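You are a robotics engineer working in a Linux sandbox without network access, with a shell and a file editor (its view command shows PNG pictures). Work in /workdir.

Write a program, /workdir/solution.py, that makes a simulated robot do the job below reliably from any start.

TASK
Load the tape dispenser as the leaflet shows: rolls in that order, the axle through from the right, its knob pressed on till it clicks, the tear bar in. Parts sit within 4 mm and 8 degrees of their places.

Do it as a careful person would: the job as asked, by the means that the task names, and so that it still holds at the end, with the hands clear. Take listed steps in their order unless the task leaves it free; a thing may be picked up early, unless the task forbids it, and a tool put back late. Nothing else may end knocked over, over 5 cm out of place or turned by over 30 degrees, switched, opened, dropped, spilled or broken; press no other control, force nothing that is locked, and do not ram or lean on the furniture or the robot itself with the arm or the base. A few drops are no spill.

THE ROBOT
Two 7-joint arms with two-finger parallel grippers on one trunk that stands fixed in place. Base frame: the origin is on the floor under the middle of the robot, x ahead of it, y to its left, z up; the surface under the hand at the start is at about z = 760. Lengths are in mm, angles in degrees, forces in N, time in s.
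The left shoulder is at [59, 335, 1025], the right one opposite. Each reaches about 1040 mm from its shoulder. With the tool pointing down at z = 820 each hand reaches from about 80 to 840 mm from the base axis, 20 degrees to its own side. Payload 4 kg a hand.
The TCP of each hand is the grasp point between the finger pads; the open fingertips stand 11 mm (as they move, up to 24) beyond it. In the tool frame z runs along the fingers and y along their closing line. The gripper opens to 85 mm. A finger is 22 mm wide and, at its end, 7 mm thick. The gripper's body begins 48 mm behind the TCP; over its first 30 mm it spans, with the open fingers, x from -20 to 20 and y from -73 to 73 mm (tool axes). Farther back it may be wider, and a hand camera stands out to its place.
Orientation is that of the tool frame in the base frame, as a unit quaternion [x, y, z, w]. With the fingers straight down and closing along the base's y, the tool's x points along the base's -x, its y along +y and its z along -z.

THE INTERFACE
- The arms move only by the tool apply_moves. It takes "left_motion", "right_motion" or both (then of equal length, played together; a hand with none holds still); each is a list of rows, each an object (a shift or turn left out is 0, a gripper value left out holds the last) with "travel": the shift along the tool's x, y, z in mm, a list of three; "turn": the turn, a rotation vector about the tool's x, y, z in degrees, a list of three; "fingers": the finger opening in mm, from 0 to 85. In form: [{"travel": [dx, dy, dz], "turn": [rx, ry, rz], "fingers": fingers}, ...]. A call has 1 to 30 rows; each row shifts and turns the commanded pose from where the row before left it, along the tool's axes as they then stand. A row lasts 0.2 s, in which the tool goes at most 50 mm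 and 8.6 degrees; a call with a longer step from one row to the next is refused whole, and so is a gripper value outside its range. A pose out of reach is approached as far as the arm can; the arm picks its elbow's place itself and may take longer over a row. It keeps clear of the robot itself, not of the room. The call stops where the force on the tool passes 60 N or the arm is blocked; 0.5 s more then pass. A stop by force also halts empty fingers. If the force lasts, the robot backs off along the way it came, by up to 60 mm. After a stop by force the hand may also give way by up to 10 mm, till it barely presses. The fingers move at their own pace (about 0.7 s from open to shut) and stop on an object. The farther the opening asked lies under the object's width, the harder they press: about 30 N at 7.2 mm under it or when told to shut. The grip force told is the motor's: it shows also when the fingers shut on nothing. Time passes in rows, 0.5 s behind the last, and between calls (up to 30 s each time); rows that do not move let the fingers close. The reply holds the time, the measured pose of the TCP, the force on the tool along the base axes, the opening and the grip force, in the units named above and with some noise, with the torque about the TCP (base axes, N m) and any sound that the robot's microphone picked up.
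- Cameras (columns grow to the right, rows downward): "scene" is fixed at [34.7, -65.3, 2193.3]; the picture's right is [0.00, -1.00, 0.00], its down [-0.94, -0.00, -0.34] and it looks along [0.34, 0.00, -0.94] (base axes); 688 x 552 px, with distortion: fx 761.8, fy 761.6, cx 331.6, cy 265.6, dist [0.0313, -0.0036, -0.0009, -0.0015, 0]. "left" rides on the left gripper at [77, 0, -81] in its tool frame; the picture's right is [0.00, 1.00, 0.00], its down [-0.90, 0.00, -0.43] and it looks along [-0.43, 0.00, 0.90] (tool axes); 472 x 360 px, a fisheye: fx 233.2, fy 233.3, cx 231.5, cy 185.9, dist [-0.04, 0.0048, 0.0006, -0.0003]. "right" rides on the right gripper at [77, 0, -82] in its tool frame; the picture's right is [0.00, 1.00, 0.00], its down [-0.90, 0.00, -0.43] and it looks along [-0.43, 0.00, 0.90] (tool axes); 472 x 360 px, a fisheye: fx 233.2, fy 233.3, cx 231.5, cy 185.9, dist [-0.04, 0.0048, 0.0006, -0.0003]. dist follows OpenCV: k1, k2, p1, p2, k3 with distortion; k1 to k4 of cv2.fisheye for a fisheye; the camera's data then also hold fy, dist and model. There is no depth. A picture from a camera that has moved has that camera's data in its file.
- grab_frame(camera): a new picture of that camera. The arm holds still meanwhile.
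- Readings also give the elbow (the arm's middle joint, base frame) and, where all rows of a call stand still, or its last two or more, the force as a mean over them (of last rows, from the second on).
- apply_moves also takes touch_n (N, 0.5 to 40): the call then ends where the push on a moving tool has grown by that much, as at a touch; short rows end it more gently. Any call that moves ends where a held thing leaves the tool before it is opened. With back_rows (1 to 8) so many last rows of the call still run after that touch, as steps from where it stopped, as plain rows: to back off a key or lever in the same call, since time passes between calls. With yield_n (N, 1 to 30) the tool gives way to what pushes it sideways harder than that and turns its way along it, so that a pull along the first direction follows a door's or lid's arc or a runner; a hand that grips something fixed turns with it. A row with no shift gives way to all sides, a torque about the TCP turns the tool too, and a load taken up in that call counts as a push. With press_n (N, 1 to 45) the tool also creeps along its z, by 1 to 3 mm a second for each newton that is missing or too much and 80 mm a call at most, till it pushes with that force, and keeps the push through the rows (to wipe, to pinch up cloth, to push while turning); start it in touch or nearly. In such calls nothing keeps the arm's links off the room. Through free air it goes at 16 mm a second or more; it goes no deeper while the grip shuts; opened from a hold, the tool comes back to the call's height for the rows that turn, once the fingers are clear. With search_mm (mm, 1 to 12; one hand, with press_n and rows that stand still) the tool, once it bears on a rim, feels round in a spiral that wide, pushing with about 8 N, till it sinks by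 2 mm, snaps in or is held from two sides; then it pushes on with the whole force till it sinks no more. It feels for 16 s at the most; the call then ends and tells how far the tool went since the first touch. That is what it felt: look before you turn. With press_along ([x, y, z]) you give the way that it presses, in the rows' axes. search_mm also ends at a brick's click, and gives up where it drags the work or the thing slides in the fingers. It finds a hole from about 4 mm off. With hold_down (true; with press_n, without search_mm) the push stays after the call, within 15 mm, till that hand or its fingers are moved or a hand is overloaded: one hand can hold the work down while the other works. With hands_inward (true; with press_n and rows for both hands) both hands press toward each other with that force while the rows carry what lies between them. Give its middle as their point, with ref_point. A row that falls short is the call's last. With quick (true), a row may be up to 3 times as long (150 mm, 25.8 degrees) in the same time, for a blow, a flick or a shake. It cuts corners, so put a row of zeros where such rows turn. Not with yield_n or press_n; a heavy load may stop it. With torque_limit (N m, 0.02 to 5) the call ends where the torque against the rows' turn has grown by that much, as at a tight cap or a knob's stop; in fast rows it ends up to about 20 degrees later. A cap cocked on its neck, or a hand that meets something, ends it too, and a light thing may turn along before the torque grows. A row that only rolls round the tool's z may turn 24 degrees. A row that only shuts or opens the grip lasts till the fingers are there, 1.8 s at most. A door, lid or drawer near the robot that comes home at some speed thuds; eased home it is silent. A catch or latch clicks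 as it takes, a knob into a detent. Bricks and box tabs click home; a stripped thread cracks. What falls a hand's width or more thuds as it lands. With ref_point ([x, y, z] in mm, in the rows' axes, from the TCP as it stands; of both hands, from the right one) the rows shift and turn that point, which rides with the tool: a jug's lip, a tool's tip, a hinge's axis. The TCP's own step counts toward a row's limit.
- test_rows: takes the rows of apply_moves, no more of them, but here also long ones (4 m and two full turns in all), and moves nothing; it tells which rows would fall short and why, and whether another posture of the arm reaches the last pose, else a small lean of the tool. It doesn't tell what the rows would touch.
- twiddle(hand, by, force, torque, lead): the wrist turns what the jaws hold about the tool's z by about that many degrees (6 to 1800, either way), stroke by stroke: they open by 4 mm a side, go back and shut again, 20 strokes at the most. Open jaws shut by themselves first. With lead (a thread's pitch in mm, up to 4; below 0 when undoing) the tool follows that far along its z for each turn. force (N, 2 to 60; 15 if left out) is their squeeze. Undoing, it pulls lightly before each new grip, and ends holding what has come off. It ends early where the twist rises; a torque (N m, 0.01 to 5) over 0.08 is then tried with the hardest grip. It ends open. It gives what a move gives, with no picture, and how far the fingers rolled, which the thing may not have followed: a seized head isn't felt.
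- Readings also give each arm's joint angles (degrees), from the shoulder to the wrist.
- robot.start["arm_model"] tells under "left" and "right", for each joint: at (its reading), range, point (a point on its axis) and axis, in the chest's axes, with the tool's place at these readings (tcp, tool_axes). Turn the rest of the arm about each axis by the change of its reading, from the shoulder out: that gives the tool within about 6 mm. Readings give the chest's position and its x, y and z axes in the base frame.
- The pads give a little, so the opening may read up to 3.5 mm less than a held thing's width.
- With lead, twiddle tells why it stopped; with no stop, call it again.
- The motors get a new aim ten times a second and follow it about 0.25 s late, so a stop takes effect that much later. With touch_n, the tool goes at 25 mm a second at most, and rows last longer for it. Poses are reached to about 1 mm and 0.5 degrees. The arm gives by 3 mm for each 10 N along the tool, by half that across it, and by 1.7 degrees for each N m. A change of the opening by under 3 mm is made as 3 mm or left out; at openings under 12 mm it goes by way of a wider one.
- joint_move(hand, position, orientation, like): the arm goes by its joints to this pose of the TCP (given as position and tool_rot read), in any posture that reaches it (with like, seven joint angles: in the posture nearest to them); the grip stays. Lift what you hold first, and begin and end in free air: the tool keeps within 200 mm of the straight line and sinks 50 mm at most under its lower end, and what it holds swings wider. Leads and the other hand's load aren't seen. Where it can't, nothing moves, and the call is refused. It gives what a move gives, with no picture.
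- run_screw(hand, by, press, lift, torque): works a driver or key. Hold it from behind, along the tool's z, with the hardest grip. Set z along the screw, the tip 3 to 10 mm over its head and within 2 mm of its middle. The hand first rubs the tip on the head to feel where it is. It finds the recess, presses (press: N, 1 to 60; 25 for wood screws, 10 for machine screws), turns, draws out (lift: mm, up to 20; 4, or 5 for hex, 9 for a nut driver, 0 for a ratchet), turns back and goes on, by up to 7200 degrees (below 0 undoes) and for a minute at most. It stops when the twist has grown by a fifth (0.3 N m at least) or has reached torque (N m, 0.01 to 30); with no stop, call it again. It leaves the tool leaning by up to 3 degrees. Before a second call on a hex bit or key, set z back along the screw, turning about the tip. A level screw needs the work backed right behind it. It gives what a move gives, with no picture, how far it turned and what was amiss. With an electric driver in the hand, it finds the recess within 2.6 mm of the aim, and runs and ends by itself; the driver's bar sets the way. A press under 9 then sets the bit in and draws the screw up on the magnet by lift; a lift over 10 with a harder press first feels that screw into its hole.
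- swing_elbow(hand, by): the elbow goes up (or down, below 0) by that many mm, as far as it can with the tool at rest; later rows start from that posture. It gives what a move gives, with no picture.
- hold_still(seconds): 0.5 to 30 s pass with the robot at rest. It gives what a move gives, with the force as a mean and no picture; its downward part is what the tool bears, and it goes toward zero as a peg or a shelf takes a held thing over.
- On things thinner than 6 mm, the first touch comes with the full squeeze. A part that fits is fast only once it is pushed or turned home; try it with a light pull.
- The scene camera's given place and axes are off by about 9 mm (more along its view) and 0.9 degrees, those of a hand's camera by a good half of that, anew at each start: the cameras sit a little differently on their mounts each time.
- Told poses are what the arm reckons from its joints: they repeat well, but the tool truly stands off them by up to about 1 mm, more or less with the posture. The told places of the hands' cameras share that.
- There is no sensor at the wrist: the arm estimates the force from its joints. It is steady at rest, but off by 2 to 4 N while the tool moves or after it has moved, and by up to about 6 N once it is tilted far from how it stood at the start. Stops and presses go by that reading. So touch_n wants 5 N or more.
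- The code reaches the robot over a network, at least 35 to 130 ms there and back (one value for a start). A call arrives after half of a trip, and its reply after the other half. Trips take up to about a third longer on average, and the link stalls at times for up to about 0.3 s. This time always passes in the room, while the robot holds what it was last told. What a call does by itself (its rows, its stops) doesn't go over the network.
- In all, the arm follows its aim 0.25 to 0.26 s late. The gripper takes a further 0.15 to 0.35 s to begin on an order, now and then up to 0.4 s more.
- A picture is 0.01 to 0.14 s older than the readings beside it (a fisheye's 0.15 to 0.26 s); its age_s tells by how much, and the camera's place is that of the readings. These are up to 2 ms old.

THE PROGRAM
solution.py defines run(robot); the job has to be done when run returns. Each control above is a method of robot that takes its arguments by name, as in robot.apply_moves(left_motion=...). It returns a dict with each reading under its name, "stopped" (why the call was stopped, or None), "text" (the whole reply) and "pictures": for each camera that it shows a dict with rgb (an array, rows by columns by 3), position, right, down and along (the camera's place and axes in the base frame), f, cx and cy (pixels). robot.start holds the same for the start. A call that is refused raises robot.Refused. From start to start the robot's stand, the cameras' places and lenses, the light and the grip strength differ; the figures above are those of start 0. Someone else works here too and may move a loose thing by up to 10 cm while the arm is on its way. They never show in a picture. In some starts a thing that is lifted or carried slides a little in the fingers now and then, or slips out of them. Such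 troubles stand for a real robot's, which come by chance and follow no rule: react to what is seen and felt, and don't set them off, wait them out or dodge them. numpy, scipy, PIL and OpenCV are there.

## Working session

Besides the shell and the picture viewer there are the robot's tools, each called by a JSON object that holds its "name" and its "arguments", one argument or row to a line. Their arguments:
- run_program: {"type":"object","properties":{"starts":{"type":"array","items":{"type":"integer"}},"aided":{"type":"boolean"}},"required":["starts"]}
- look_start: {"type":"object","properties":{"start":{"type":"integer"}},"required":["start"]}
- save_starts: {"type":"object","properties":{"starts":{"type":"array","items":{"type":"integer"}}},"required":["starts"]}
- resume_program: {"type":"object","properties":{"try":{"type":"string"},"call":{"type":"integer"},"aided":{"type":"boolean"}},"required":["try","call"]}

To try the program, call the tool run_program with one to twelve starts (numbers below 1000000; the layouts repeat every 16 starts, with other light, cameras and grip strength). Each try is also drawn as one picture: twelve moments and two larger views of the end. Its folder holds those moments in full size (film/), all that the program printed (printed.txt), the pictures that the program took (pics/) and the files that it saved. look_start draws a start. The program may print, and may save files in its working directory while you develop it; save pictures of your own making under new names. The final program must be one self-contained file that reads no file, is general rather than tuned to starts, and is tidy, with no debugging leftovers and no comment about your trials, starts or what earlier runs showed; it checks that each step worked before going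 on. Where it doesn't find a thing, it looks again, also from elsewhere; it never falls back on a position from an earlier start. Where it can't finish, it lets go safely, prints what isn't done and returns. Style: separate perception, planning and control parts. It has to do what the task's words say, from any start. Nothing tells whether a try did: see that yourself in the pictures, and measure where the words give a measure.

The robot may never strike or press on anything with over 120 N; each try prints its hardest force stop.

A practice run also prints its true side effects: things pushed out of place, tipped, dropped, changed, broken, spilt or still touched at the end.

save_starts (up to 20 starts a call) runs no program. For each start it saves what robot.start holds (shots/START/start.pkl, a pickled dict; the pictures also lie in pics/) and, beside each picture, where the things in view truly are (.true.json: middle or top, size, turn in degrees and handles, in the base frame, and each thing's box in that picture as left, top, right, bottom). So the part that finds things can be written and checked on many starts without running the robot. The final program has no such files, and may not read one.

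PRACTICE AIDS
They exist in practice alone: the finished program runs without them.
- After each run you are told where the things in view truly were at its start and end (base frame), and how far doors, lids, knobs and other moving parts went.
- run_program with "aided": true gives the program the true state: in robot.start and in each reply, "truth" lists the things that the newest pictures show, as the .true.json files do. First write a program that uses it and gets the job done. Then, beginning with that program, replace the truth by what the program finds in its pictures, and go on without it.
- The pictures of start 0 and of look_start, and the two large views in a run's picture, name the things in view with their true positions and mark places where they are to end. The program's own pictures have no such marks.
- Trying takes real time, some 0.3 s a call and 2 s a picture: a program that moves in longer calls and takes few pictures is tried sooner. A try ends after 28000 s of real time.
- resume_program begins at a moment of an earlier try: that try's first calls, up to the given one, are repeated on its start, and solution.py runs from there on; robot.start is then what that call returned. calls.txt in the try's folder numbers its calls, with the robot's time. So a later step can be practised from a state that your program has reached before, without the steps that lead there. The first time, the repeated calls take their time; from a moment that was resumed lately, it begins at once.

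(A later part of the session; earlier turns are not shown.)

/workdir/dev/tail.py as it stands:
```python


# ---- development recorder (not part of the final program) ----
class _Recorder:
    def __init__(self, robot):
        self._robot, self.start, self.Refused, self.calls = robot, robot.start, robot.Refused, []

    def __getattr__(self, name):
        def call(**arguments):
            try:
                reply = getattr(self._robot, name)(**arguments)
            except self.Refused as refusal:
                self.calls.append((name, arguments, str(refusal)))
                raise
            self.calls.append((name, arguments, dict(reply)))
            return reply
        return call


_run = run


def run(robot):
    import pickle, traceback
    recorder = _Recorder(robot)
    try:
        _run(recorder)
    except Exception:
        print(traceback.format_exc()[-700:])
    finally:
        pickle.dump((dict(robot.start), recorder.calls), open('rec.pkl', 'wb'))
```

```bash
cd /workdir && ls . src dev && wc -l src/* && cat build.sh && cat src/a_geometry.py src/b_shapes.py
```

```text
.:
build.sh
dev
pics
runs
shots
solution.py
src
start0
view

dev:
ba.py
base.py
cam.py
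col.pkl
ctl0.py
ctl1.py
dry.py
e1.py
e2.py
e3.py
e4.py
e5.py
e6.py
e7.py
e8.py
m1.py
m2.py
meas.py
ov.py
rp.py
show.py
sol013.py
t.py
t1.py
t10.py
t11.py
t12.py
t13.py
t14.py
t15.py
t16.py
t17.py
t18.py
t19.py
t2.py
t20.py
t21.py
t22.py
t23.py
t24.py
t3.py
t4.py
t5.py
t6.py
t7.py
t8.py
t9.py
tail.py
tr.py

src:
a_geometry.py
b_shapes.py
c_perception.py
d_finding.py
e_planning.py
f_control.py
g_job.py
   69 src/a_geometry.py
  163 src/b_shapes.py
  223 src/c_perception.py
  264 src/d_finding.py
  117 src/e_planning.py
  167 src/f_control.py
  400 src/g_job.py
 1403 total
#!/bin/sh
# ./build.sh [dev]
cd /workdir && cat src/[a-z]_*.py > solution.py
[ "$1" = dev ] && cat dev/tail.py >> solution.py
python3 -c "import ast;ast.parse(open('/workdir/solution.py').read())" && wc -l solution.py
"""Load a tape dispenser: rolls in the leaflet's order, the axle, its knob and the tear bar.

The hand cameras find every part by fitting its outline. Each part is looked at right before it
is picked, again in the fingers before it is put in, and once more after it has been let go.
Lengths are in mm, angles in degrees, forces in N; poses are 4 x 4 matrices in the base frame.
"""
import functools
import itertools
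import operator
from collections import namedtuple

import cv2
import numpy as np
from scipy.optimize import linear_sum_assignment
from scipy.spatial.transform import Rotation


# ----------------------------------------------------------------------------------------------
# Geometry
# ----------------------------------------------------------------------------------------------

X, Y, Z = np.eye(3)
norm = np.linalg.norm
inverse = np.linalg.inv
first = operator.itemgetter(0)


def unit(vectors):
    return vectors / np.maximum(norm(vectors, axis=-1, keepdims=True), 1e-9)


def pose_of(position=(0, 0, 0), axes=np.eye(3)):
    pose = np.eye(4)
    pose[:3, :3], pose[:3, 3] = axes, position
    return pose


def shift(x=0.0, y=0.0, z=0.0):
    return pose_of((x, y, z))


def turn(vector):
    """The pose that turns about a rotation vector."""
    return pose_of(axes=Rotation.from_rotvec(np.radians(vector)).as_matrix())


def twist(step):
    """The pose that shifts by the first three numbers and turns by the last three."""
    return shift(*step[:3]) @ turn(step[3:])


def step_between(start, end):
    """The twist, in the axes of start, that leads to end."""
    change = inverse(start) @ end
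    return np.r_[change[:3, 3], np.degrees(Rotation.from_matrix(change[:3, :3]).as_rotvec())]


def carry(pose, points):
    return np.asarray(points, float) @ pose[:3, :3].T + pose[:3, 3]


def heading(pose):
    """How far a pose's x is turned about the vertical."""
    return np.degrees(np.arctan2(pose[1, 0], pose[0, 0]))


def upright(position, yaw=0.0):
    return shift(*position) @ turn(yaw * Z)


# ----------------------------------------------------------------------------------------------
# Shapes of the parts. In a part's own frame y runs along its length and z up.
# ----------------------------------------------------------------------------------------------

class Prism:
    """A convex polygon drawn out along one axis.

    Its tint weighs the step in log red, green and blue across its outline, from outside to
    inside, so that a clear edge of this material gives 1 or more.
    """
    SPACING = 3.0

    def __init__(self, polygon, axis, low, high, tint):
        self.tint = tint
        along = np.eye(3)[axis]
        corners = np.insert(np.array(polygon, float), axis, 0.0, axis=1)
        following = np.roll(corners, -1, axis=0)
        sides = unit(np.cross(following - corners, along))
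        sides *= np.sign(sides[0] @ (corners[0] - corners.mean(0)))
        self.faces = np.vstack([sides, -along, along])
        self.depths = np.r_[np.sum(sides * corners, axis=1), -low, high]
        self.corners = np.vstack([corners + low * along, corners + high * along])

        count = len(corners)
        edges = [(corners[i] + level * along, following[i] + level * along, i, cap)
                 for level, cap in ((low, count), (high, count + 1)) for i in range(count)]
        self.flat = high - low < 1
        if not self.flat:
            edges += [(corners[i] + low * along, corners[i] + high * along, i, (i - 1) % count)
                      for i in range(count)]
        points, tangents, between = [], [], []
        for start, end, one, other in edges:
            pieces = max(3 if self.flat and count == 4 else 1, round(norm(end - start) / self.SPACING))
            points += [start + (end - start) * (k + 0.5) / pieces for k in range(pieces)]
            tangents += [end - start] * pieces
            between += [(one, other)] * pieces
        self.points, self.between = np.array(points), np.array(between)
        self.tangents = unit(np.array(tangents))

    def outline(self, eye):
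        """Points of the outline as seen from eye, with their tangents and outward directions."""
        facing = (self.faces @ eye > self.depths)[self.between]
        keep = facing[:, 0] != facing[:, 1]
        if self.flat:
            keep &= np.abs(unit(self.points - eye) @ self.faces[-1]) > 0.35
        points, tangents = self.points[keep], self.tangents[keep]
        outward = unit(np.cross(tangents, points - eye))
        outward *= np.sign(np.sum(outward * self.faces[self.between[keep]].sum(1), axis=1))[:, None]
        return points, tangents, outward

    def distance(self, eye, rays):
        """How far each ray from eye goes till it meets the prism; infinite if it misses."""
        slopes = rays @ self.faces.T
        slopes[np.abs(slopes) < 1e-9] = 1e-9
        crossings = (self.depths - self.faces @ eye) / slopes
        enters = np.where(slopes < 0, crossings, -np.inf).max(1)
        leaves = np.where(slopes > 0, crossings, np.inf).min(1)
        return np.where((enters < leaves) & (leaves > 0), enters, np.inf)


def box(xs, ys, zs, tint):
    (x0, x1), (y0, y1) = xs, ys
    return Prism([(x0, y0), (x1, y0), (x1, y1), (x0, y1)], 2, *zs, tint)


def cylinder(diameter, ys, tint):
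    angles = np.linspace(0, 2 * np.pi, 40, endpoint=False)
    return Prism(np.c_[np.cos(angles), np.sin(angles)] * diameter / 2, 1, *sorted(ys), tint)


DARK_WOOD = (1.5, -4.0, -1.5)
LIGHT_WOOD = (2.0, 3.0, 0.0)
AXLE_WOOD = (9.0, 0.0, -9.0)
PALE_WOOD = (2.0, 1.0, -1.0)
RED = (3.0, -3.0, 0.0)
METAL = (-5.0, 0.0, 6.0)
BLACK = (-1.5, -1.0, 0.0)
GREY = (2.0, 2.0, 2.0)
PRINT = (-0.5, -1.0, -1.0)
BOARD_COLOUR = np.array([0.17, 0.05, -0.22])
PAPER_ON_BOARD = 0.3 - BOARD_COLOUR
STAND_ON_BOARD = np.array([-0.65, -0.85, -0.9])

ROLL_DIAMETER, ROLL_BORE, ROLL_WIDTH = 45.0, 32.0, 15.0
HEAD_DIAMETER, HEAD_LENGTH, SHAFT_LENGTH, PEG_LENGTH = 28.0, 24.0, 192.0, 11.0
KNOB_DIAMETER, KNOB_LENGTH, CHAMFER = 28.0, 22.0, 2.2
BAR_THICKNESS, BAR_LENGTH, BAR_HEIGHT = 4.0, 182.5, 24.0
STAND_END, WALL_THICKNESS, WALL_TOP = 95.5, 12.0, 55.0
SLOT_COUNT, SLOT_PITCH = 7, 20.85
SLOT_YS = ((SLOT_COUNT - 1) / 2 - np.arange(SLOT_COUNT)) * SLOT_PITCH
HOLE_X, HOLE_Z = 13.0, 36.0
GROOVE_X, GROOVE_FLOOR, GROOVE_TOP = -32.2, 28.0, 46.7
SURFACE, BOARD_SIZE, BOARD_THICKNESS, CRADLE_HEIGHT = 760.0, (210.0, 800.0), 11.5, 24.8
PRINT_SCALE, LEAFLET_SLOPE = 0.6, 60.0
PAD_WIDTH, PAD_LENGTH = 22.0, 37.5


def plate(size, z, tint):
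    across, along = np.divide(size, 2)
    return box((-across, across), (-along, along), (z - 0.01, z), tint)


def stand_shape():
    """Its origin lies under its middle, on the board; the groove is on the side of -x."""
    shape = [box((-42.8, 42.8), (-STAND_END, STAND_END), (1.3, 13.1), DARK_WOOD)]
    front = [(-42.8, 13), (-42.8, 44), (-40.2, GROOVE_TOP), (-30, GROOVE_TOP), (-30, 13)]
    back = [(-30, 13), (-30, GROOVE_TOP), (-7.5, WALL_TOP), (28.5, WALL_TOP), (37.5, 46.5), (37.5, 13)]
    for low in (-STAND_END, STAND_END - WALL_THICKNESS):
        shape += [Prism(profile, 1, low, low + WALL_THICKNESS, DARK_WOOD) for profile in (front, back)]
    for y in (np.arange(SLOT_COUNT + 1) - SLOT_COUNT / 2) * SLOT_PITCH:
        shape.append(box((-2.7, 29.5), (y - 1.4, y + 1.4), (24, 24.01), LIGHT_WOOD))
    return shape


def roll_shape(tape, core):
    half = ROLL_WIDTH / 2
    return [cylinder(ROLL_DIAMETER, (-half, half), tape),
            cylinder(ROLL_BORE, (half, half + 0.01), core),
            cylinder(ROLL_BORE, (-half, -half - 0.01), core)]


def axle_shape():
    """Its origin is the middle of its head."""
    neck = HEAD_LENGTH / 2
    end = neck + SHAFT_LENGTH
    return [cylinder(HEAD_DIAMETER, (CHAMFER - neck, neck), AXLE_WOOD),
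            cylinder(HEAD_DIAMETER - 2 * CHAMFER, (-neck, 2 * CHAMFER - neck), AXLE_WOOD),
            cylinder(18, (neck, end - 1), AXLE_WOOD),
            cylinder(10, (end - 1, end + PEG_LENGTH), AXLE_WOOD)]


def knob_shape():
    """Its bore opens toward -y."""
    half = KNOB_LENGTH / 2
    return [cylinder(KNOB_DIAMETER, (-half, half - CHAMFER), RED),
            cylinder(KNOB_DIAMETER - 2 * CHAMFER, (half - 2 * CHAMFER, half), RED)]


def bar_shape():
    """Only its top: the sides mirror their surroundings."""
    return [plate((BAR_THICKNESS, BAR_LENGTH), BAR_HEIGHT / 2, METAL)]


def fingertip(opening):
    """How far the fingertips stand beyond the TCP."""
    return float(np.interp(opening, (0, 28, 45, 60, 85), (24.3, 24, 22, 19, 10.7)))


def gripper_shape(opening):
    """In the tool frame: both pads with their lighter flanks, and roughly what else hides the view."""
    tip, half = fingertip(opening), PAD_WIDTH / 2
    heel = tip - PAD_LENGTH
    shape = [box((-40, 40), (-45, 45), (-120, -60), None)]
    for side in (-1, 1):
        face, liner, back = side * (opening / 2 + np.array([0, 1.3, 6.2]))
        flank = [(liner, heel), (back, heel), (back, tip - 0.6), (liner, tip - 0.6)]
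        shape += [box((-half, half), (face, liner), (heel, tip - 0.3), BLACK),
                  Prism(flank, 0, half + 0.2, half + 0.21, GREY),
                  box((-8, 8), (liner, back + side * 8), (heel - 8, tip - 5), None),
                  box((-20, 19), (face + side * 2, back + side * 42), (-80, heel - 6), None)]
    return shape
```

```bash
cd /workdir && cat src/c_perception.py
```

```text
# ----------------------------------------------------------------------------------------------
# Perception: pictures and outline fitting
# ----------------------------------------------------------------------------------------------

class Thing:
    """Something with a shape and a pose. If it rides on a carrier, local is its pose on that."""

    def __init__(self, name, shape, pose=None):
        self.name, self.shape, self.local, self.carrier = name, shape, pose, None

    @property
    def pose(self):
        return self.carrier.pose @ self.local if self.carrier else self.local

    @pose.setter
    def pose(self, pose):
        self.local = inverse(self.carrier.pose) @ pose if self.carrier else pose

    @property
    def place(self):
        return self.pose[:3, 3]

    def put(self, local, carrier=None):
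        self.local, self.carrier = local, carrier


def camera_mount(picture, tool):
    """A hand's camera as a thing whose pose is given in the tool frame."""
    axes = np.array([picture['right'], picture['down'], picture['along']], float).T
    return Thing('camera', [], inverse(tool) @ pose_of(picture['position'], Rotation.from_matrix(axes).as_matrix()))


class Shot:
    """A picture of a hand's fisheye camera."""

    def __init__(self, picture, mount, tool, opening):
        self.mount = mount
        self.gripper = Thing('gripper', gripper_shape(opening), tool)
        self.focal = np.array([picture['f'], picture['fy']])
        self.centre = np.array([picture['cx'], picture['cy']])
        self.lens = np.r_[picture['dist'][3::-1], 1.0]
        rgb = picture['rgb'].astype(np.float32)
        self.linear = cv2.GaussianBlur((rgb / 255) ** 2.2, (0, 0), 0.6)
        self.log = np.log(cv2.GaussianBlur(rgb, (0, 0), 0.7) + 10)

    @property
    def camera(self):
        return self.gripper.pose @ self.mount.pose

    def project(self, points):
        local = carry(inverse(self.camera), points)
        radius = np.hypot(local[..., 0], local[..., 1]) + 1e-9
        angle = np.minimum(np.arctan2(radius, local[..., 2]), 1.8)
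        spread = angle * np.polyval(self.lens, angle ** 2) / radius
        return local[..., :2] * spread[..., None] * self.focal + self.centre

    def shows(self, pixels, margin=4):
        """Which pixels lie in the picture and in the lens's circle."""
        size = np.array(self.log.shape[1::-1])
        return (np.all((pixels > margin) & (pixels < size - 1 - margin), axis=-1)
                & (norm(pixels - self.centre, axis=-1) < size[0] / 2 - 4 - margin))

    def overlooks(self, points, steepness):
        """Whether all the points are in the picture, with the sine of the view's slope at least steepness."""
        return self.shows(self.project(points)).all() and unit(self.camera[:3, 3] - points)[:, 2].min() >= steepness

    def surfaces(self, points, things):
        """For each prism of the things, how far before the points the line of sight meets it."""
        eye = self.camera[:3, 3]
        rays, ranges = unit(points - eye), norm(points - eye, axis=-1)
        for thing in things:
            local_eye, local_rays = carry(inverse(thing.pose), eye), rays @ thing.pose[:3, :3]
            for prism in thing.shape:
                yield thing, prism, ranges - prism.distance(local_eye, local_rays)

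    def uncovered(self, things=()):
        """A mask of the pixels that show neither the gripper nor one of the things."""
        rows, columns = np.indices(self.log.shape[:2])
        mask = self.shows(np.stack([columns, rows], axis=-1), 1).astype(np.float32)
        for thing in [self.gripper, *things]:
            for prism in thing.shape:
                pixels = self.project(carry(thing.pose, prism.points)).round().astype(np.int32)
                cv2.fillConvexPoly(mask, cv2.convexHull(pixels), 0)
        return cv2.erode(mask, np.ones((3, 3)), borderValue=0)

    def colours(self, points, things=()):
        """The log colours at those of the points that are in free view."""
        pixels = self.project(points).reshape(1, -1, 2)
        return sample(self.log, pixels)[sample(self.uncovered(things), pixels) > 0.5]


def sample(image, pixels):
    pixels = pixels.astype(np.float32)
    return cv2.remap(image, pixels[..., 0], pixels[..., 1], cv2.INTER_LINEAR, borderMode=cv2.BORDER_REPLICATE)


class Outline:
    """Points of a thing's outline where a shot should show them."""
    STEP, EDGES = 0.5, 4

    def __init__(self, thing, shot, others=()):
        self.thing, self.shot = thing, shot
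        eye = carry(inverse(thing.pose), shot.camera[:3, 3])
        pieces = [(*prism.outline(eye), prism.tint) for prism in thing.shape if prism.tint]
        points, tangents, outward = (np.vstack([piece[i] for piece in pieces]) @ thing.pose[:3, :3].T
                                     for i in range(3))
        points = points + thing.place
        tints = np.vstack([np.tile(piece[3], (len(piece[0]), 1)) for piece in pieces])

        keep = shot.shows(shot.project(points))
        for owner, prism, ahead in shot.surfaces(points + 0.8 * outward, dict.fromkeys([thing, shot.gripper, *others])):
            keep &= ahead < 2
            if owner is thing and prism.tint:
                keep &= np.isinf(ahead) | np.any(tints != prism.tint, axis=1)
        self.points, self.outward, self.tints = points[keep], outward[keep], tints[keep]
        self.pixels = shot.project(self.points)
        self.across = shot.project(self.points + self.outward) - self.pixels
        self.along = unit(shot.project(self.points + tangents[keep]) - self.pixels)

    def edges(self, span):
        """For each point the best edges within span pixels: their outward offsets and strengths.

        Log colour tells which steps belong to the material; linear colour tells just where they are.
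        """
        if not len(self.points):
            return np.zeros((2, 0, self.EDGES))
        steps = np.arange(-span - 3, span + 3.01, self.STEP)
        line = self.pixels[:, None] + steps[:, None] * unit(self.across)[:, None]
        log, linear = (sum(sample(image, line + k * self.along[:, None]) for k in (-1.5, 0, 1.5)) / 3
                       for image in (self.shot.log, self.shot.linear))
        level = np.einsum('nsc,nc->ns', log, self.tints)
        rise = np.maximum(level[:, :-8] - level[:, 8:], 0) * self.shot.shows(line[:, 4:-4], 2)
        if span <= 3:
            level = np.einsum('nsc,nc->ns', linear, self.tints / (linear.mean(1) + 0.002))
        slope = level[:, 1:-3] - level[:, 3:-1] + level[:, :-4] - level[:, 4:]
        before, here, after = slope[:, 1:-3], slope[:, 2:-2], slope[:, 3:-1]
        peak = (here > before) & (here >= after) & (here > 0)
        bend = np.where(peak, 4 * here - 2 * (before + after), np.inf)
        offsets = steps[4:-4] + self.STEP * (after - before) / bend
        strengths = peak * rise ** 2 / (rise ** 2 + 0.6)
        best = np.argsort(-strengths, axis=1)[:, :self.EDGES]
        return np.array([np.take_along_axis(values, best, 1) for values in (offsets, strengths)])

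    def confirmed(self):
        """For each point, from 0 to 1, how well the picture shows an edge right there."""
        return agreement(*self.edges(3), np.zeros(len(self.points)), 1.2).max(1)

    def sensitivity(self, target):
        """How many pixels each point moves outward for each part of a twist of the target."""
        if target is self.thing:
            frame, sign = target.pose, 1
        elif target is self.shot.mount:
            frame, sign = self.shot.camera, -1
        else:
            return np.zeros((len(self.points), 6))
        arms, outward = carry(inverse(frame), self.points), self.outward @ frame[:3, :3]
        return sign * norm(self.across, axis=1)[:, None] * np.hstack([outward, np.radians(np.cross(arms, outward))])


def agreement(offsets, strengths, moved, tolerance):
    """How well each edge agrees with an outline that has moved by so many pixels."""
    return strengths * np.exp(-0.5 * ((offsets - moved[..., None]) / tolerance) ** 2)


def support(thing, shot, others=()):
    """How much of a thing's outline the picture confirms; small if little of it is in view.

    The ends count as much as the sides, so that a long thing can't slip along itself unnoticed.
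    """
    outline = Outline(thing, shot, others)
    confirmed = outline.confirmed()
    ends = np.abs(outline.outward @ thing.pose[:3, 1]) > 0.5
    whole = confirmed.sum() / max(len(confirmed), 1)
    shares = [(confirmed[group].sum() + whole) / (group.sum() + 1) for group in (ends, ~ends)]
    return np.sqrt(np.prod(shares)) * min(len(confirmed) / 24, 1)


def fit(freedom, views, others=(), search=True):
    """Move targets (things or camera mounts) till the outlines lie on the pictures' edges.

    freedom gives for each target how far off it may be, as a twist in its own frame; views are
    pairs of a thing and a shot. With search the whole range is tried first.
    """
    spreads = np.concatenate(list(freedom.values())).astype(float)
    free = spreads > 0
    total = np.zeros(free.sum())
    passes = [(None, (2.5, 2, 1.5))] * search + [(6, (2.5, 1.8, 1.3)), (3, (1.2, 0.8, 0.8))]
    for span, tolerances in passes:
        outlines = [Outline(thing, shot, others) for thing, shot in views]
        effect = np.vstack([np.hstack([outline.sensitivity(target) for target in freedom]) for outline in outlines])
        effect = effect[:, free] * spreads[free]
        if len(effect) < 6:
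            return
        reach = span or np.clip(np.ceil(np.percentile(np.abs(effect).sum(1), 75)), 7, 40)
        offsets, strengths = np.concatenate([outline.edges(reach) for outline in outlines], axis=1)
        guesses = np.zeros((1, len(total))) if span else best_guesses(effect, offsets, strengths)
        change = settle(guesses, effect, offsets, strengths, tolerances, total)
        total += change
        steps = np.zeros(len(spreads))
        steps[free] = change * spreads[free]
        for target, step in zip(freedom, steps.reshape(-1, 6)):
            target.pose = target.pose @ twist(step)


def best_guesses(effect, offsets, strengths):
    guesses = np.random.default_rng(0).uniform(-1, 1, (1500, effect.shape[1]))
    guesses[0] = 0
    some = slice(None, None, len(effect) // 120 + 1)
    scores = agreement(offsets[some], strengths[some], guesses @ effect[some].T, 2.5).max(2).sum(1)
    return guesses[np.argsort(-scores)[:12]]


def settle(guesses, effect, offsets, strengths, tolerances, total):
    """Robust least squares from each guess, in units of the spreads; gives the best result."""
    for tolerance in np.repeat(tolerances, 3):
        votes = agreement(offsets, strengths, guesses @ effect.T, tolerance)
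        weights = votes.max(2)
        aims = np.sum(votes * offsets, axis=2) / (votes.sum(2) + 1e-9)
        stiffness = (effect.T * weights[:, None]) @ effect + 2 * np.eye(len(total))
        guesses = np.linalg.solve(stiffness, ((weights * aims) @ effect - 2 * total)[..., None])[..., 0]
    return guesses[agreement(offsets, strengths, guesses @ effect.T, tolerances[-1]).max(2).sum(1).argmax()]
```

```bash
cd /workdir && cat src/d_finding.py src/e_planning.py
```

```text
# ----------------------------------------------------------------------------------------------
# Perception: finding the parts and reading the leaflet
# ----------------------------------------------------------------------------------------------

ROLL_FOOTPRINT = (ROLL_DIAMETER - 4, ROLL_WIDTH + 6)


def grid(xs, ys, z=0.0):
    xs, ys = np.meshgrid(xs, ys, indexing='ij')
    return np.stack([xs, ys, np.full(xs.shape, z)], axis=-1)


def blobs(shots, levels, masks, plane, extent, size, yaws, count):
    """Poses in a plane at which a rectangle of that size stands out in the level images, best first."""
    pitch = float(np.clip(min(size) / 8, 2, 6))
    inner = np.maximum(np.round(np.divide(size, 2 * pitch) - 0.5).astype(int), 0)
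    margin, found = 3, []
    for yaw in yaws:
        frame = plane @ turn(yaw * Z)
        half = np.abs(turn(yaw * Z)[:2, :2].T) @ extent + np.divide(size, 2) + (margin + 1) * pitch
        points = grid(*(np.arange(-h, h, pitch) for h in half))
        total = weight = 0
        for shot, level, mask in zip(shots, levels, masks):
            pixels = shot.project(carry(frame, points))
            seen = sample(mask, pixels)
            total, weight = total + seen * sample(level, pixels), weight + seen
        seen = np.minimum(weight, 1)
        level = total / (weight + 1e-6) * seen

        def mean(reach, offset=(0, 0)):
            window = (2 * int(reach[1]) + 1, 2 * int(reach[0]) + 1)
            share, value = (np.roll(cv2.blur(image, window), offset, (0, 1)) for image in (seen, level))
            return value / (share + 1e-3), share

        inside, visible = mean(inner)
        steps = []
        for reach, offset in (((1, inner[1]), (inner[0] + margin, 0)), ((inner[0], 1), (0, inner[1] + margin))):
            for sign in (-1, 1):
                outside, share = mean(reach, np.multiply(offset, sign))
                steps.append((inside - outside) * np.minimum(2 * share, 1))
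        score = (np.minimum(*steps[:2]) + np.mean(steps, axis=0)) * np.clip(2.5 * visible - 1, 0, 1)
        score[np.any(np.abs(carry(turn(yaw * Z), points)[..., :2]) > extent, axis=-1)] = 0
        peaks = np.argwhere((score > 0.15) & (score >= cv2.dilate(score, np.ones((7, 7)))))
        found += [(score[i, j], frame @ shift(*points[i, j])) for i, j in peaks]
    poses = []
    for _, pose in sorted(found, key=first, reverse=True):
        if len(poses) < count and all(norm(pose[:3, 3] - other[:3, 3]) > 20 for other in poses):
            poses.append(pose)
    return poses


def chroma(colours):
    """Log colours without their brightness."""
    return colours - np.mean(colours, axis=-1, keepdims=True)


def tape_colour(colours):
    """The colour of patterned tape: that of its part least like white."""
    whiteness = colours.min(1) - 2 * norm(chroma(colours + BOARD_COLOUR), axis=1)
    return np.median(colours[whiteness <= np.percentile(whiteness, 40)], axis=0)


def tape_tint(colour):
    direction = colour - 0.75 * colour.mean()
    return tuple(4 * direction / (direction @ direction) ** 0.75)


def colour_gap(one, other):
    """How unlike two tape colours are; hue counts most, as print and shade change the rest."""
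    def features(colour):
        hue = chroma(colour + BOARD_COLOUR)
        return np.r_[hue / np.hypot(norm(hue), 0.25), 0.3 * norm(hue), 0.25 * colour.max()]
    return norm(features(one) - features(other))


def match(gaps):
    """The best column for each row, the widest gap among them, and by how much any other choice is worse."""
    rows, columns = linear_sum_assignment(gaps)
    rivals = []
    for pair in zip(rows, columns):
        without = gaps.copy()
        without[pair] = 10
        rivals.append(without[linear_sum_assignment(without)].sum())
    return columns, gaps[rows, columns].max(), min(rivals) - gaps[rows, columns].sum()


def calibrate_on_pads(mount, shots):
    """Find a camera's mount roughly, from where it sees its own gripper's pads."""
    views, told, results = [(shot.gripper, shot) for shot in shots], mount.pose, []
    for depth in (0, -12, 12, -24, 24):
        mount.pose = told @ shift(z=depth)
        fit({mount: (10, 10, 8, 0, 0, 1)}, views)
        results.append((np.mean([support(*view) for view in views]), mount.pose))
    mount.pose = max(results, key=first)[1]


class Part(Thing):
    """A thing that can be searched for.

    From above it covers its footprint, whose middle lies at middle in its own frame. At rest its
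    origin is height above the board. An outline with less support than enough is not believed.
    """

    def __init__(self, name, shape, footprint, height=0.0, middle=(0, 0, 0), enough=0.5):
        super().__init__(name, shape)
        self.footprint, self.height, self.middle, self.enough = footprint, height, np.array(middle, float), enough


class Roll(Part):
    """A roll of tape; its colour is relative to the board's."""

    def __init__(self, colour):
        super().__init__('roll', None, ROLL_FOOTPRINT, ROLL_DIAMETER / 2, enough=0.45)
        self.colour = colour
        self.seen_against(0)

    def seen_against(self, background):
        self.shape = roll_shape(tape_tint(self.colour - background), tape_tint(-self.colour))


class Scene:
    """What is known of the board and the parts."""

    def __init__(self):
        self.board = Part('board', [plate(BOARD_SIZE, 0, PALE_WOOD)], BOARD_SIZE, enough=0.3)
        self.stand = Part('stand', stand_shape(), (85, 2 * STAND_END), middle=(0, 0, 20), enough=0.4)
        self.axle = Part('axle', axle_shape(), (19, HEAD_LENGTH + SHAFT_LENGTH), CRADLE_HEIGHT,
                         middle=(0, SHAFT_LENGTH / 2, 0), enough=0.4)
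        self.knob = Part('knob', knob_shape(), (KNOB_DIAMETER, KNOB_LENGTH + 4), KNOB_DIAMETER / 2)
        self.bar = Part('tear bar', bar_shape(), (6, BAR_LENGTH), BAR_HEIGHT / 2, middle=(0, 0, BAR_HEIGHT / 2))
        self.rolls = []

    def parts(self, *but):
        """The parts whose poses are known."""
        every = [self.stand, self.axle, self.knob, self.bar, *self.rolls]
        return [part for part in every if part.pose is not None and part not in but]

    def board_colour(self, shot):
        """The board's log colour in a shot; other colours are taken relative to it."""
        across, along = np.divide(BOARD_SIZE, 2) - 8
        points = carry(self.board.pose, grid(np.arange(-across, across, 8), np.arange(-along, along, 8)))
        colours = shot.colours(points, self.parts())
        if len(colours) < 10:
            colours = shot.log.reshape(-1, 3)
        return np.median(colours[colours.sum(1) >= np.median(colours.sum(1))], axis=0)

    def colour_at(self, pose, shot):
        """The colour of the tape of a roll at that pose, or None if it is hidden."""
        angles, ys = np.meshgrid(np.radians(np.arange(0, 360, 6)), np.linspace(-5, 5, 5))
        outward = np.stack([np.cos(angles), 0 * ys, np.sin(angles)], axis=-1).reshape(-1, 3)
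        points = carry(pose, outward * ROLL_DIAMETER / 2 + ys.reshape(-1, 1) * Y)
        outward = outward @ pose[:3, :3].T
        lit = (np.sum(unit(shot.camera[:3, 3] - points) * outward, axis=1) > 0.25) & (outward[:, 2] > 0.6)
        colours = shot.colours(points[lit]) if lit.any() else []
        return tape_colour(colours - self.board_colour(shot)) if len(colours) > 10 else None

    def looks_like(self, part, shot):
        """Whether the colour of a roll on the board is its own rather than another roll's."""
        if part not in self.rolls or part.carrier:
            return True
        colour = self.colour_at(part.pose, shot)
        if colour is None:
            return False
        gaps = {roll: colour_gap(colour, roll.colour) for roll in self.rolls}
        return gaps[part] < min(0.5, min(gaps.values()) + 0.05)

    def best_fit(self, part, shots, poses, spread):
        """Fit a part from each of the poses; gives the best support and its pose."""
        before, results, others = part.local, [(0.0, None)], self.parts()
        for part.pose in poses:
            fit({part: spread}, [(part, shot) for shot in shots], others)
            if self.looks_like(part, shots[0]):
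                results.append((max(support(part, shot, others) for shot in shots), part.pose))
        part.local = before
        return max(results, key=first)

    def track(self, part, shots, spread, poses=None):
        """Fit a part near where it was, or near the poses; if that fails, its pose stays as it was."""
        quality, pose = self.best_fit(part, shots, [part.pose] if poses is None else poses, spread)
        if quality >= part.enough:
            part.pose = pose
        return quality >= part.enough

    def seek(self, part, shots, yaws, steepness=0.6):
        """Search the shots for a part that rests on or beside the board, turned by one of the yaws.

        Gives the best support and its pose. Only places that are seen whole and steeply enough count.
        """
        tint, others = np.float32(part.shape[0].tint), self.parts(part)
        levels = [np.clip((shot.log - self.board_colour(shot)) @ tint, -1, 3) for shot in shots]
        masks = [shot.uncovered(other for other in others if other.carrier is not part) for shot in shots]
        plane, length = self.board.pose @ shift(z=part.height + part.middle[2]), part.footprint[1]
        poses = [pose @ shift(*-part.middle)
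                 for pose in blobs(shots, levels, masks, plane, np.divide(BOARD_SIZE, 2) + 10, part.footprint, yaws, 5)
                 if any(shot.overlooks(carry(pose, np.outer((-0.5, 0.5), length * Y)), steepness) for shot in shots)]
        return self.best_fit(part, shots, poses, (10, 8 + length / 15, 0, 0, 0, 2 + 300 / length))

    def find_board(self, shots):
        levels = [shot.log @ np.float32(PALE_WOOD) for shot in shots]
        poses = blobs(shots, levels, [shot.uncovered() for shot in shots], shift(600, 0, SURFACE + BOARD_THICKNESS),
                      (300, 400), BOARD_SIZE, range(-15, 16, 3), 3)
        return self.track(self.board, shots, (15, 25, 0, 0, 0, 3), poses)

    def calibrate(self, mount, shots):
        """Refine a camera's mount and the stand's pose together; true if the shots bear them out."""
        views = [(self.stand, shot) for shot in shots]
        fit({self.stand: (10, 10, 8, 0, 0, 5)}, views)
        for _ in range(2):
            fit({mount: (3, 3, 3, 1, 1, 1), self.stand: (5, 5, 5, 0, 0, 3)},
                views + [(shot.gripper, shot) for shot in shots], search=False)
        return min(support(*view) for view in views[-2:]) >= self.stand.enough

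    def level(self, height):
        """Set the height of the board's top."""
        for thing in (self.board, self.stand):
            thing.pose = upright((*thing.place[:2], height), heading(thing.pose))

    def find_rolls(self, shot):
        """Add the rolls that stand on the board right under the camera; true if there was a new one."""
        board, known = self.board_colour(shot), len(self.rolls)
        level = 4 * norm(chroma(shot.log - board), axis=2) + 2 * np.maximum((board - shot.log).min(2) - 0.4, 0)
        plane, inner = self.board.pose @ shift(z=ROLL_DIAMETER / 2), np.divide(BOARD_SIZE, 2) - 15
        for pose in blobs([shot], [np.minimum(level, 2)], [shot.uncovered(self.parts())], plane, inner,
                          ROLL_FOOTPRINT, [0], 14):
            if abs(unit(shot.camera[:3, 3] - pose[:3, 3]) @ plane[:3, 1]) > 0.37:
                continue
            roll = self.roll_near(pose, shot)
            if (roll and np.all(np.abs(carry(inverse(plane), roll.place)[:2]) < inner)
                    and all(norm(roll.place - part.place) > 22 for part in self.parts())):
                self.rolls.append(roll)
        return len(self.rolls) > known

    def roll_near(self, pose, shot):
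        """The roll, of whatever colour, that stands about there; or None."""
        for spread, enough in (((8, 10, 0, 0, 0, 12), 0.3), ((3, 3, 0, 0, 0, 5), 0.5)):
            colour = self.colour_at(pose, shot)
            if colour is None:
                return None
            roll = Roll(colour)
            quality, pose = self.best_fit(roll, [shot], [pose], spread)
            if quality < enough:
                return None
        roll.put(pose)
        return roll

    def read_leaflet(self, shot):
        """The rolls, from left to right, as the leaflet's picture from above shows them; None if in doubt."""
        footprint = np.multiply(self.stand.footprint, PRINT_SCALE)
        panel = Part('panel', [plate(footprint, 0, PRINT)], footprint, enough=0.6)
        slope = self.board.pose @ shift(BOARD_SIZE[0] / 2 + 8, 0, -BOARD_THICKNESS) @ turn(-LEAFLET_SLOPE * Y)
        poses = blobs([shot], [shot.log @ np.float32(PRINT)], [shot.uncovered()], slope @ shift(x=130), (130, 600),
                      footprint, [0], 4)
        if not self.track(panel, [shot], (8, 8, 12, 0, 4, 3), poses):
            return None
        margins = grid(footprint[0] / 2 * np.array([-1.3, -1.2, 1.2, 1.3]), np.arange(-50, 50, 2))
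        spots = [PRINT_SCALE * grid(HOLE_X + np.arange(-17, 18, 2), y + np.arange(-4, 5)) for y in SLOT_YS]
        paper, *patches = (shot.colours(carry(panel.pose, points)) for points in (margins, *spots))
        if min(map(len, (paper, *patches))) < 50:
            return None
        colours = [tape_colour(patch - np.median(paper, axis=0) + PAPER_ON_BOARD) for patch in patches]
        chosen, worst, margin = match(np.array([[colour_gap(colour, roll.colour) for roll in self.rolls]
                                                for colour in colours]))
        return [self.rolls[index] for index in chosen] if worst < 0.4 and margin > 0.06 else None


# ----------------------------------------------------------------------------------------------
# Planning: seats, grips and tool poses
# ----------------------------------------------------------------------------------------------

SIDES = {'left': 1, 'right': -1}
DOWN = turn(180 * Y)
WRIST_TO_TCP, EASY_REACH = 309.5, 700.0
CLEAR_HEIGHT = SURFACE + 130
SIGHT = carry(turn(-15 * Y), Z)

ROLL_SEATS = [shift(HOLE_X, y, HOLE_Z + 0.5) for y in SLOT_YS]
AXLE_SEAT = shift(HOLE_X, -STAND_END - HEAD_LENGTH / 2, HOLE_Z)
HEAD_TO_KNOB = HEAD_LENGTH / 2 + SHAFT_LENGTH + KNOB_LENGTH / 2
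KNOB_SEAT = shift(y=HEAD_TO_KNOB) @ AXLE_SEAT
BAR_SEAT = shift(GROOVE_X, 0, GROOVE_FLOOR + BAR_HEIGHT / 2)

# The fingers close along a part's x. The TCP stays depth short of the part's origin, and offset
# along its y. The tool may spin about the part's y, by another angle at each end of the way, and
# lean about its x. Widths: of the part, and the openings to come with, to hold and to let go.
Grip = namedtuple('Grip', 'hands yaw depth offset spin lean width opening squeeze release')
ROLL_GRIP = Grip(('left', 'right'), 90, 16, 0, 24, 15, ROLL_DIAMETER, 60, 38, 54)
AXLE_GRIP = Grip(('right',), 270, 14, -2, 30, 0, HEAD_DIAMETER, 48, 0, 44)
KNOB_GRIP = Grip(('left',), 270, 18, 2, 40, 0, KNOB_DIAMETER, 44, 0, 44)
BAR_GRIP = Grip(('right', 'left'), 270, 24, 0, 0, 20, BAR_THICKNESS, 24, 0, 16)
HEAD_GRIP = AXLE_GRIP._replace(offset=-3.5)
STOP_GRIP = KNOB_GRIP._replace(depth=14, opening=36)


def shoulder(hand):
    return np.array([59.0, 335.0 * SIDES[hand], 1025.0])


def bearing(hand, tool):
    x, y, _ = tool[:3, 3] - shoulder(hand)
    return np.degrees(np.arctan2(y, x))


def overreach(hand, tool):
    """How far the wrist would be beyond easy reach, with the tool there or a little higher."""
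    wrist = carry(tool, -WRIST_TO_TCP * Z) - shoulder(hand)
    return max(norm(wrist), norm(wrist + 70 * Z), EASY_REACH) - EASY_REACH


def coordinates(hand, tool):
    """A tool pose as position, tilt from straight down, and a yaw within the wrist's range."""
    axis = np.cross(tool[:3, 2], Z)
    tilt = unit(axis) * np.degrees(np.arctan2(norm(axis), -tool[2, 2]))
    yaw = heading(turn(-tilt) @ tool @ DOWN)
    return np.r_[tool[:3, 3], tilt, bearing(hand, tool) + (yaw - bearing(hand, tool)) % 360]


def tool_pose(values):
    return shift(*values[:3]) @ turn(values[3:6]) @ turn(values[6] * Z) @ DOWN


def straight_way(hand, start, end, step):
    """Tool poses from start to end, each at most a row apart; a long turn begins with quick rolls."""
    start, end = coordinates(hand, start), coordinates(hand, end)
    rows = max(norm(end[:3] - start[:3]) / step, norm(end[3:6] - start[3:6]) / 6, 1)
    way = []
    while abs(end[6] - start[6]) > 5 * rows + 22:
        start[6] += 22 * np.sign(end[6] - start[6])
        way.append(tool_pose(start))
    rows = int(np.ceil(max(rows, (norm(end[3:6] - start[3:6]) + abs(end[6] - start[6])) / 8.2)))
    return way + [tool_pose(start + (end - start) * k / rows) for k in range(1, rows + 1)]


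def raised(pose, height):
    return shift(z=max(height - pose[2, 3], 0)) @ pose


def mid_posture(hand, tool):
    """Joint angles, far from their limits, that bring the tool about there."""
    towards, side = bearing(hand, tool), SIDES[hand]
    return [-side * towards, 40, 0, 70, 0, 70, side * (180 + towards - coordinates(hand, tool)[6])]


def parking_pose(hand, yaw):
    return tool_pose(np.r_[400, 330 * SIDES[hand], SURFACE + 240, 0, 0, 0, yaw])


def view_pose(hand, mount, target, distance, yaw, tilt=0):
    """A tool pose that shows the target from so far, tipped ahead by tilt and outward as reach needs."""
    outward = unit(np.cross(target - shoulder(hand), Z))
    poses = [shift(*target) @ turn(more * outward) @ turn(-tilt * Y) @ turn(yaw * Z) @ DOWN
             @ shift(*(-distance * SIGHT - mount.place)) for more in range(0, 55, 3)]
    return min(poses, key=lambda pose: overreach(hand, pose))


def hold_pose(grip, lean):
    """The pose of a part in the tool frame when it is gripped."""
    return inverse(shift(y=grip.offset) @ turn(lean * X) @ turn(grip.yaw * Z) @ DOWN @ shift(z=-grip.depth))


def spin_for(hand, grip, pose, hold):
    """The least spin that lets a hand hold a part at a pose; and its cost, which grows fast beyond reach."""
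    outward = -1 if pose[:3, 0] @ (pose[:3, 3] - shoulder(hand)) > 0 else 1
    cost, spin = min((spin + 2 * overreach(hand, pose @ turn(outward * spin * Y) @ inverse(hold)), spin)
                     for spin in range(0, grip.spin + 1, 2))
    return turn(outward * spin * Y), cost


def tool_for(hand, grip, pose, hold):
    """The tool pose that has a part at a pose."""
    return pose @ spin_for(hand, grip, pose, hold)[0] @ inverse(hold)


def choose_hand(grip, poses, favourite):
    """The hand, and the part's pose in it, with which all the poses are reached most easily."""
    options = []
    for hand, lean in itertools.product(grip.hands, range(0, grip.lean + 1, 5)):
        hold = hold_pose(grip, -SIDES[hand] * lean)
        cost = max(spin_for(hand, grip, pose, hold)[1] for pose in poses) + 0.9 * lean + 8 * (hand != favourite)
        options.append((cost, hand, hold))
    return min(options, key=lambda option: option[0])[1:]
```

```bash
cd /workdir && cat src/f_control.py
```

```text
# ----------------------------------------------------------------------------------------------
# Control: the arms
# ----------------------------------------------------------------------------------------------

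class Setback(Exception):
    """A step has not worked."""


class Rig:
    """Both arms and the robot's latest readings."""

    def __init__(self, robot):
        self.robot, self.readings = robot, robot.start
        self.arms = {hand: Arm(self, hand) for hand in SIDES}

    def call(self, control, **arguments):
        try:
            reply = getattr(self.robot, control)(**arguments)
        except self.robot.Refused as refusal:
            raise Setback(f'{control} was refused: {refusal}') from None
        if 'left_position' in reply:
            self.readings = reply
        return reply

    def resume(self):
        """Plan on from where the tools are."""
        for arm in self.arms.values():
            arm.aim, arm.rows = arm.pose, []

    def move(self, **options):
        """Play the rows that the arms have queued; gives the reason if they were stopped."""
        busy = [arm for arm in self.arms.values() if arm.rows]
        count = max((len(arm.rows) for arm in busy), default=0)
        motions = {f'{arm.hand}_motion': arm.rows + [STILL] * (count - len(arm.rows)) for arm in busy}
        for arm in busy:
            arm.rows = []
        for first in range(0, count, 30):
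            chunk = {name: rows[first:first + 30] for name, rows in motions.items()}
            stopped = self.call('apply_moves', **chunk, **options)['stopped']
            if stopped:
                self.resume()
                return stopped
        return None

    def go(self):
        """Play the queued rows, which should meet nothing."""
        stopped = self.move()
        if stopped:
            raise Setback(stopped)

    def squeeze(self, force, rows):
        """Press the hands toward each other; true if something snapped home."""
        left, right = self.arms['left'], self.arms['right']
        middle = carry(inverse(right.pose), left.pose[:3, 3]) / 2
        reply = self.call('apply_moves', left_motion=[STILL] * rows, right_motion=[STILL] * rows,
                          press_n=force, hands_inward=True, ref_point=middle.tolist())
        self.resume()
        return 'snap' in str(reply.get('heard'))


STILL = {'travel': [0, 0, 0]}


class Arm:
    """One arm with its gripper and camera. aim is the tool pose that its queued rows lead to."""

    def __init__(self, rig, hand):
        self.rig, self.hand = rig, hand
        self.aim, self.rows = self.pose, []
        self.mount = camera_mount(rig.readings['pictures'][hand], self.pose)

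    def reading(self, name):
        return self.rig.readings[f'{self.hand}_{name}']

    @property
    def pose(self):
        return pose_of(self.reading('position'), Rotation.from_quat(self.reading('tool_rot')).as_matrix())

    def shot(self, reply):
        return Shot(reply['pictures'][self.hand], self.mount, self.pose, self.reading('width'))

    def look(self):
        return self.shot(self.rig.call('grab_frame', camera=self.hand))

    def holds(self, grip):
        return abs(self.reading('width') - grip.width) < 2.5

    def is_at(self, goal):
        miss = step_between(self.pose, goal)
        return norm(miss[:3]) < 4 and norm(miss[3:]) < 2

    def to(self, goal, step=48.0):
        """Queue a straight move."""
        for pose in straight_way(self.hand, self.aim, goal, step):
            row = step_between(self.aim, pose)
            row = np.r_[row[:3].round(1), row[3:].round(2)]
            self.rows.append({'travel': row[:3].tolist(), 'turn': row[3:].tolist()})
            self.aim = self.aim @ twist(row)
        return self

    def fingers(self, opening):
        """Queue a row that only moves the fingers."""
        self.rows.append({'fingers': opening})
        return self

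    def go(self):
        self.rig.go()

    def land(self, goal):
        """Go straight to a goal in free air and rest there.

        The arm ignores the smallest changes of its aim, so the last row is made a sizeable one.
        """
        detour = shift(z=3) @ goal @ turn(1.5 * Z)
        self.to(detour).to(goal).rows.append(STILL)
        self.go()
        if self.is_at(goal):
            self.aim = self.pose
        return self.is_at(goal)

    def travel(self, goal, opening=None):
        """Go to a goal over the top of everything; if the arm falls short, in another posture."""
        way = step_between(self.aim, goal)
        if norm(way[:2]) > 15 or norm(way[3:]) > 10:
            self.rise()
            if goal[2, 3] < CLEAR_HEIGHT - 1:
                self.to(raised(goal, CLEAR_HEIGHT))
        if opening is not None and abs(self.reading('width') - opening) > 2:
            if not self.rows:
                self.to(shift(z=3) @ goal)
            self.rows[0]['fingers'] = opening
        if not self.land(goal):
            self.to(raised(self.aim, CLEAR_HEIGHT + 90)).go()
            self.swing_to(raised(goal, CLEAR_HEIGHT + 70))
            if not self.land(goal):
                raise Setback(f'the {self.hand} arm does not reach')

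    def rise(self):
        """Queue a move straight up to the clear height."""
        if self.aim[2, 3] < CLEAR_HEIGHT - 1:
            self.to(raised(self.aim, CLEAR_HEIGHT), 35)
        return self

    def swing_to(self, goal):
        """Go to a high goal by the joints, into a posture that leaves room both ways."""
        self.rig.call('joint_move', hand=self.hand, position=goal[:3, 3].tolist(),
                      orientation=Rotation.from_matrix(goal[:3, :3]).as_quat().tolist(),
                      like=mid_posture(self.hand, goal))
        self.aim = self.pose

    def feel(self, goal, force):
        """Go straight to a goal, but stop at a touch; gives how far short of it the tool is."""
        self.to(goal, 5)
        self.rig.move(touch_n=force)
        return norm(self.pose[:3, 3] - goal[:3, 3])

    def let_go(self, opening, distance):
        """Open the fingers, draw them back and rest there."""
        self.fingers(opening).to(self.aim @ shift(z=-distance), 28).rows.append(STILL)
        self.go()

    def park(self):
        goal = parking_pose(self.hand, np.clip(coordinates(self.hand, self.aim)[6], 90, 270))
        if norm(goal[:3, 3] - self.aim[:3, 3]) > 5:
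            self.rise().to(goal).go()
```

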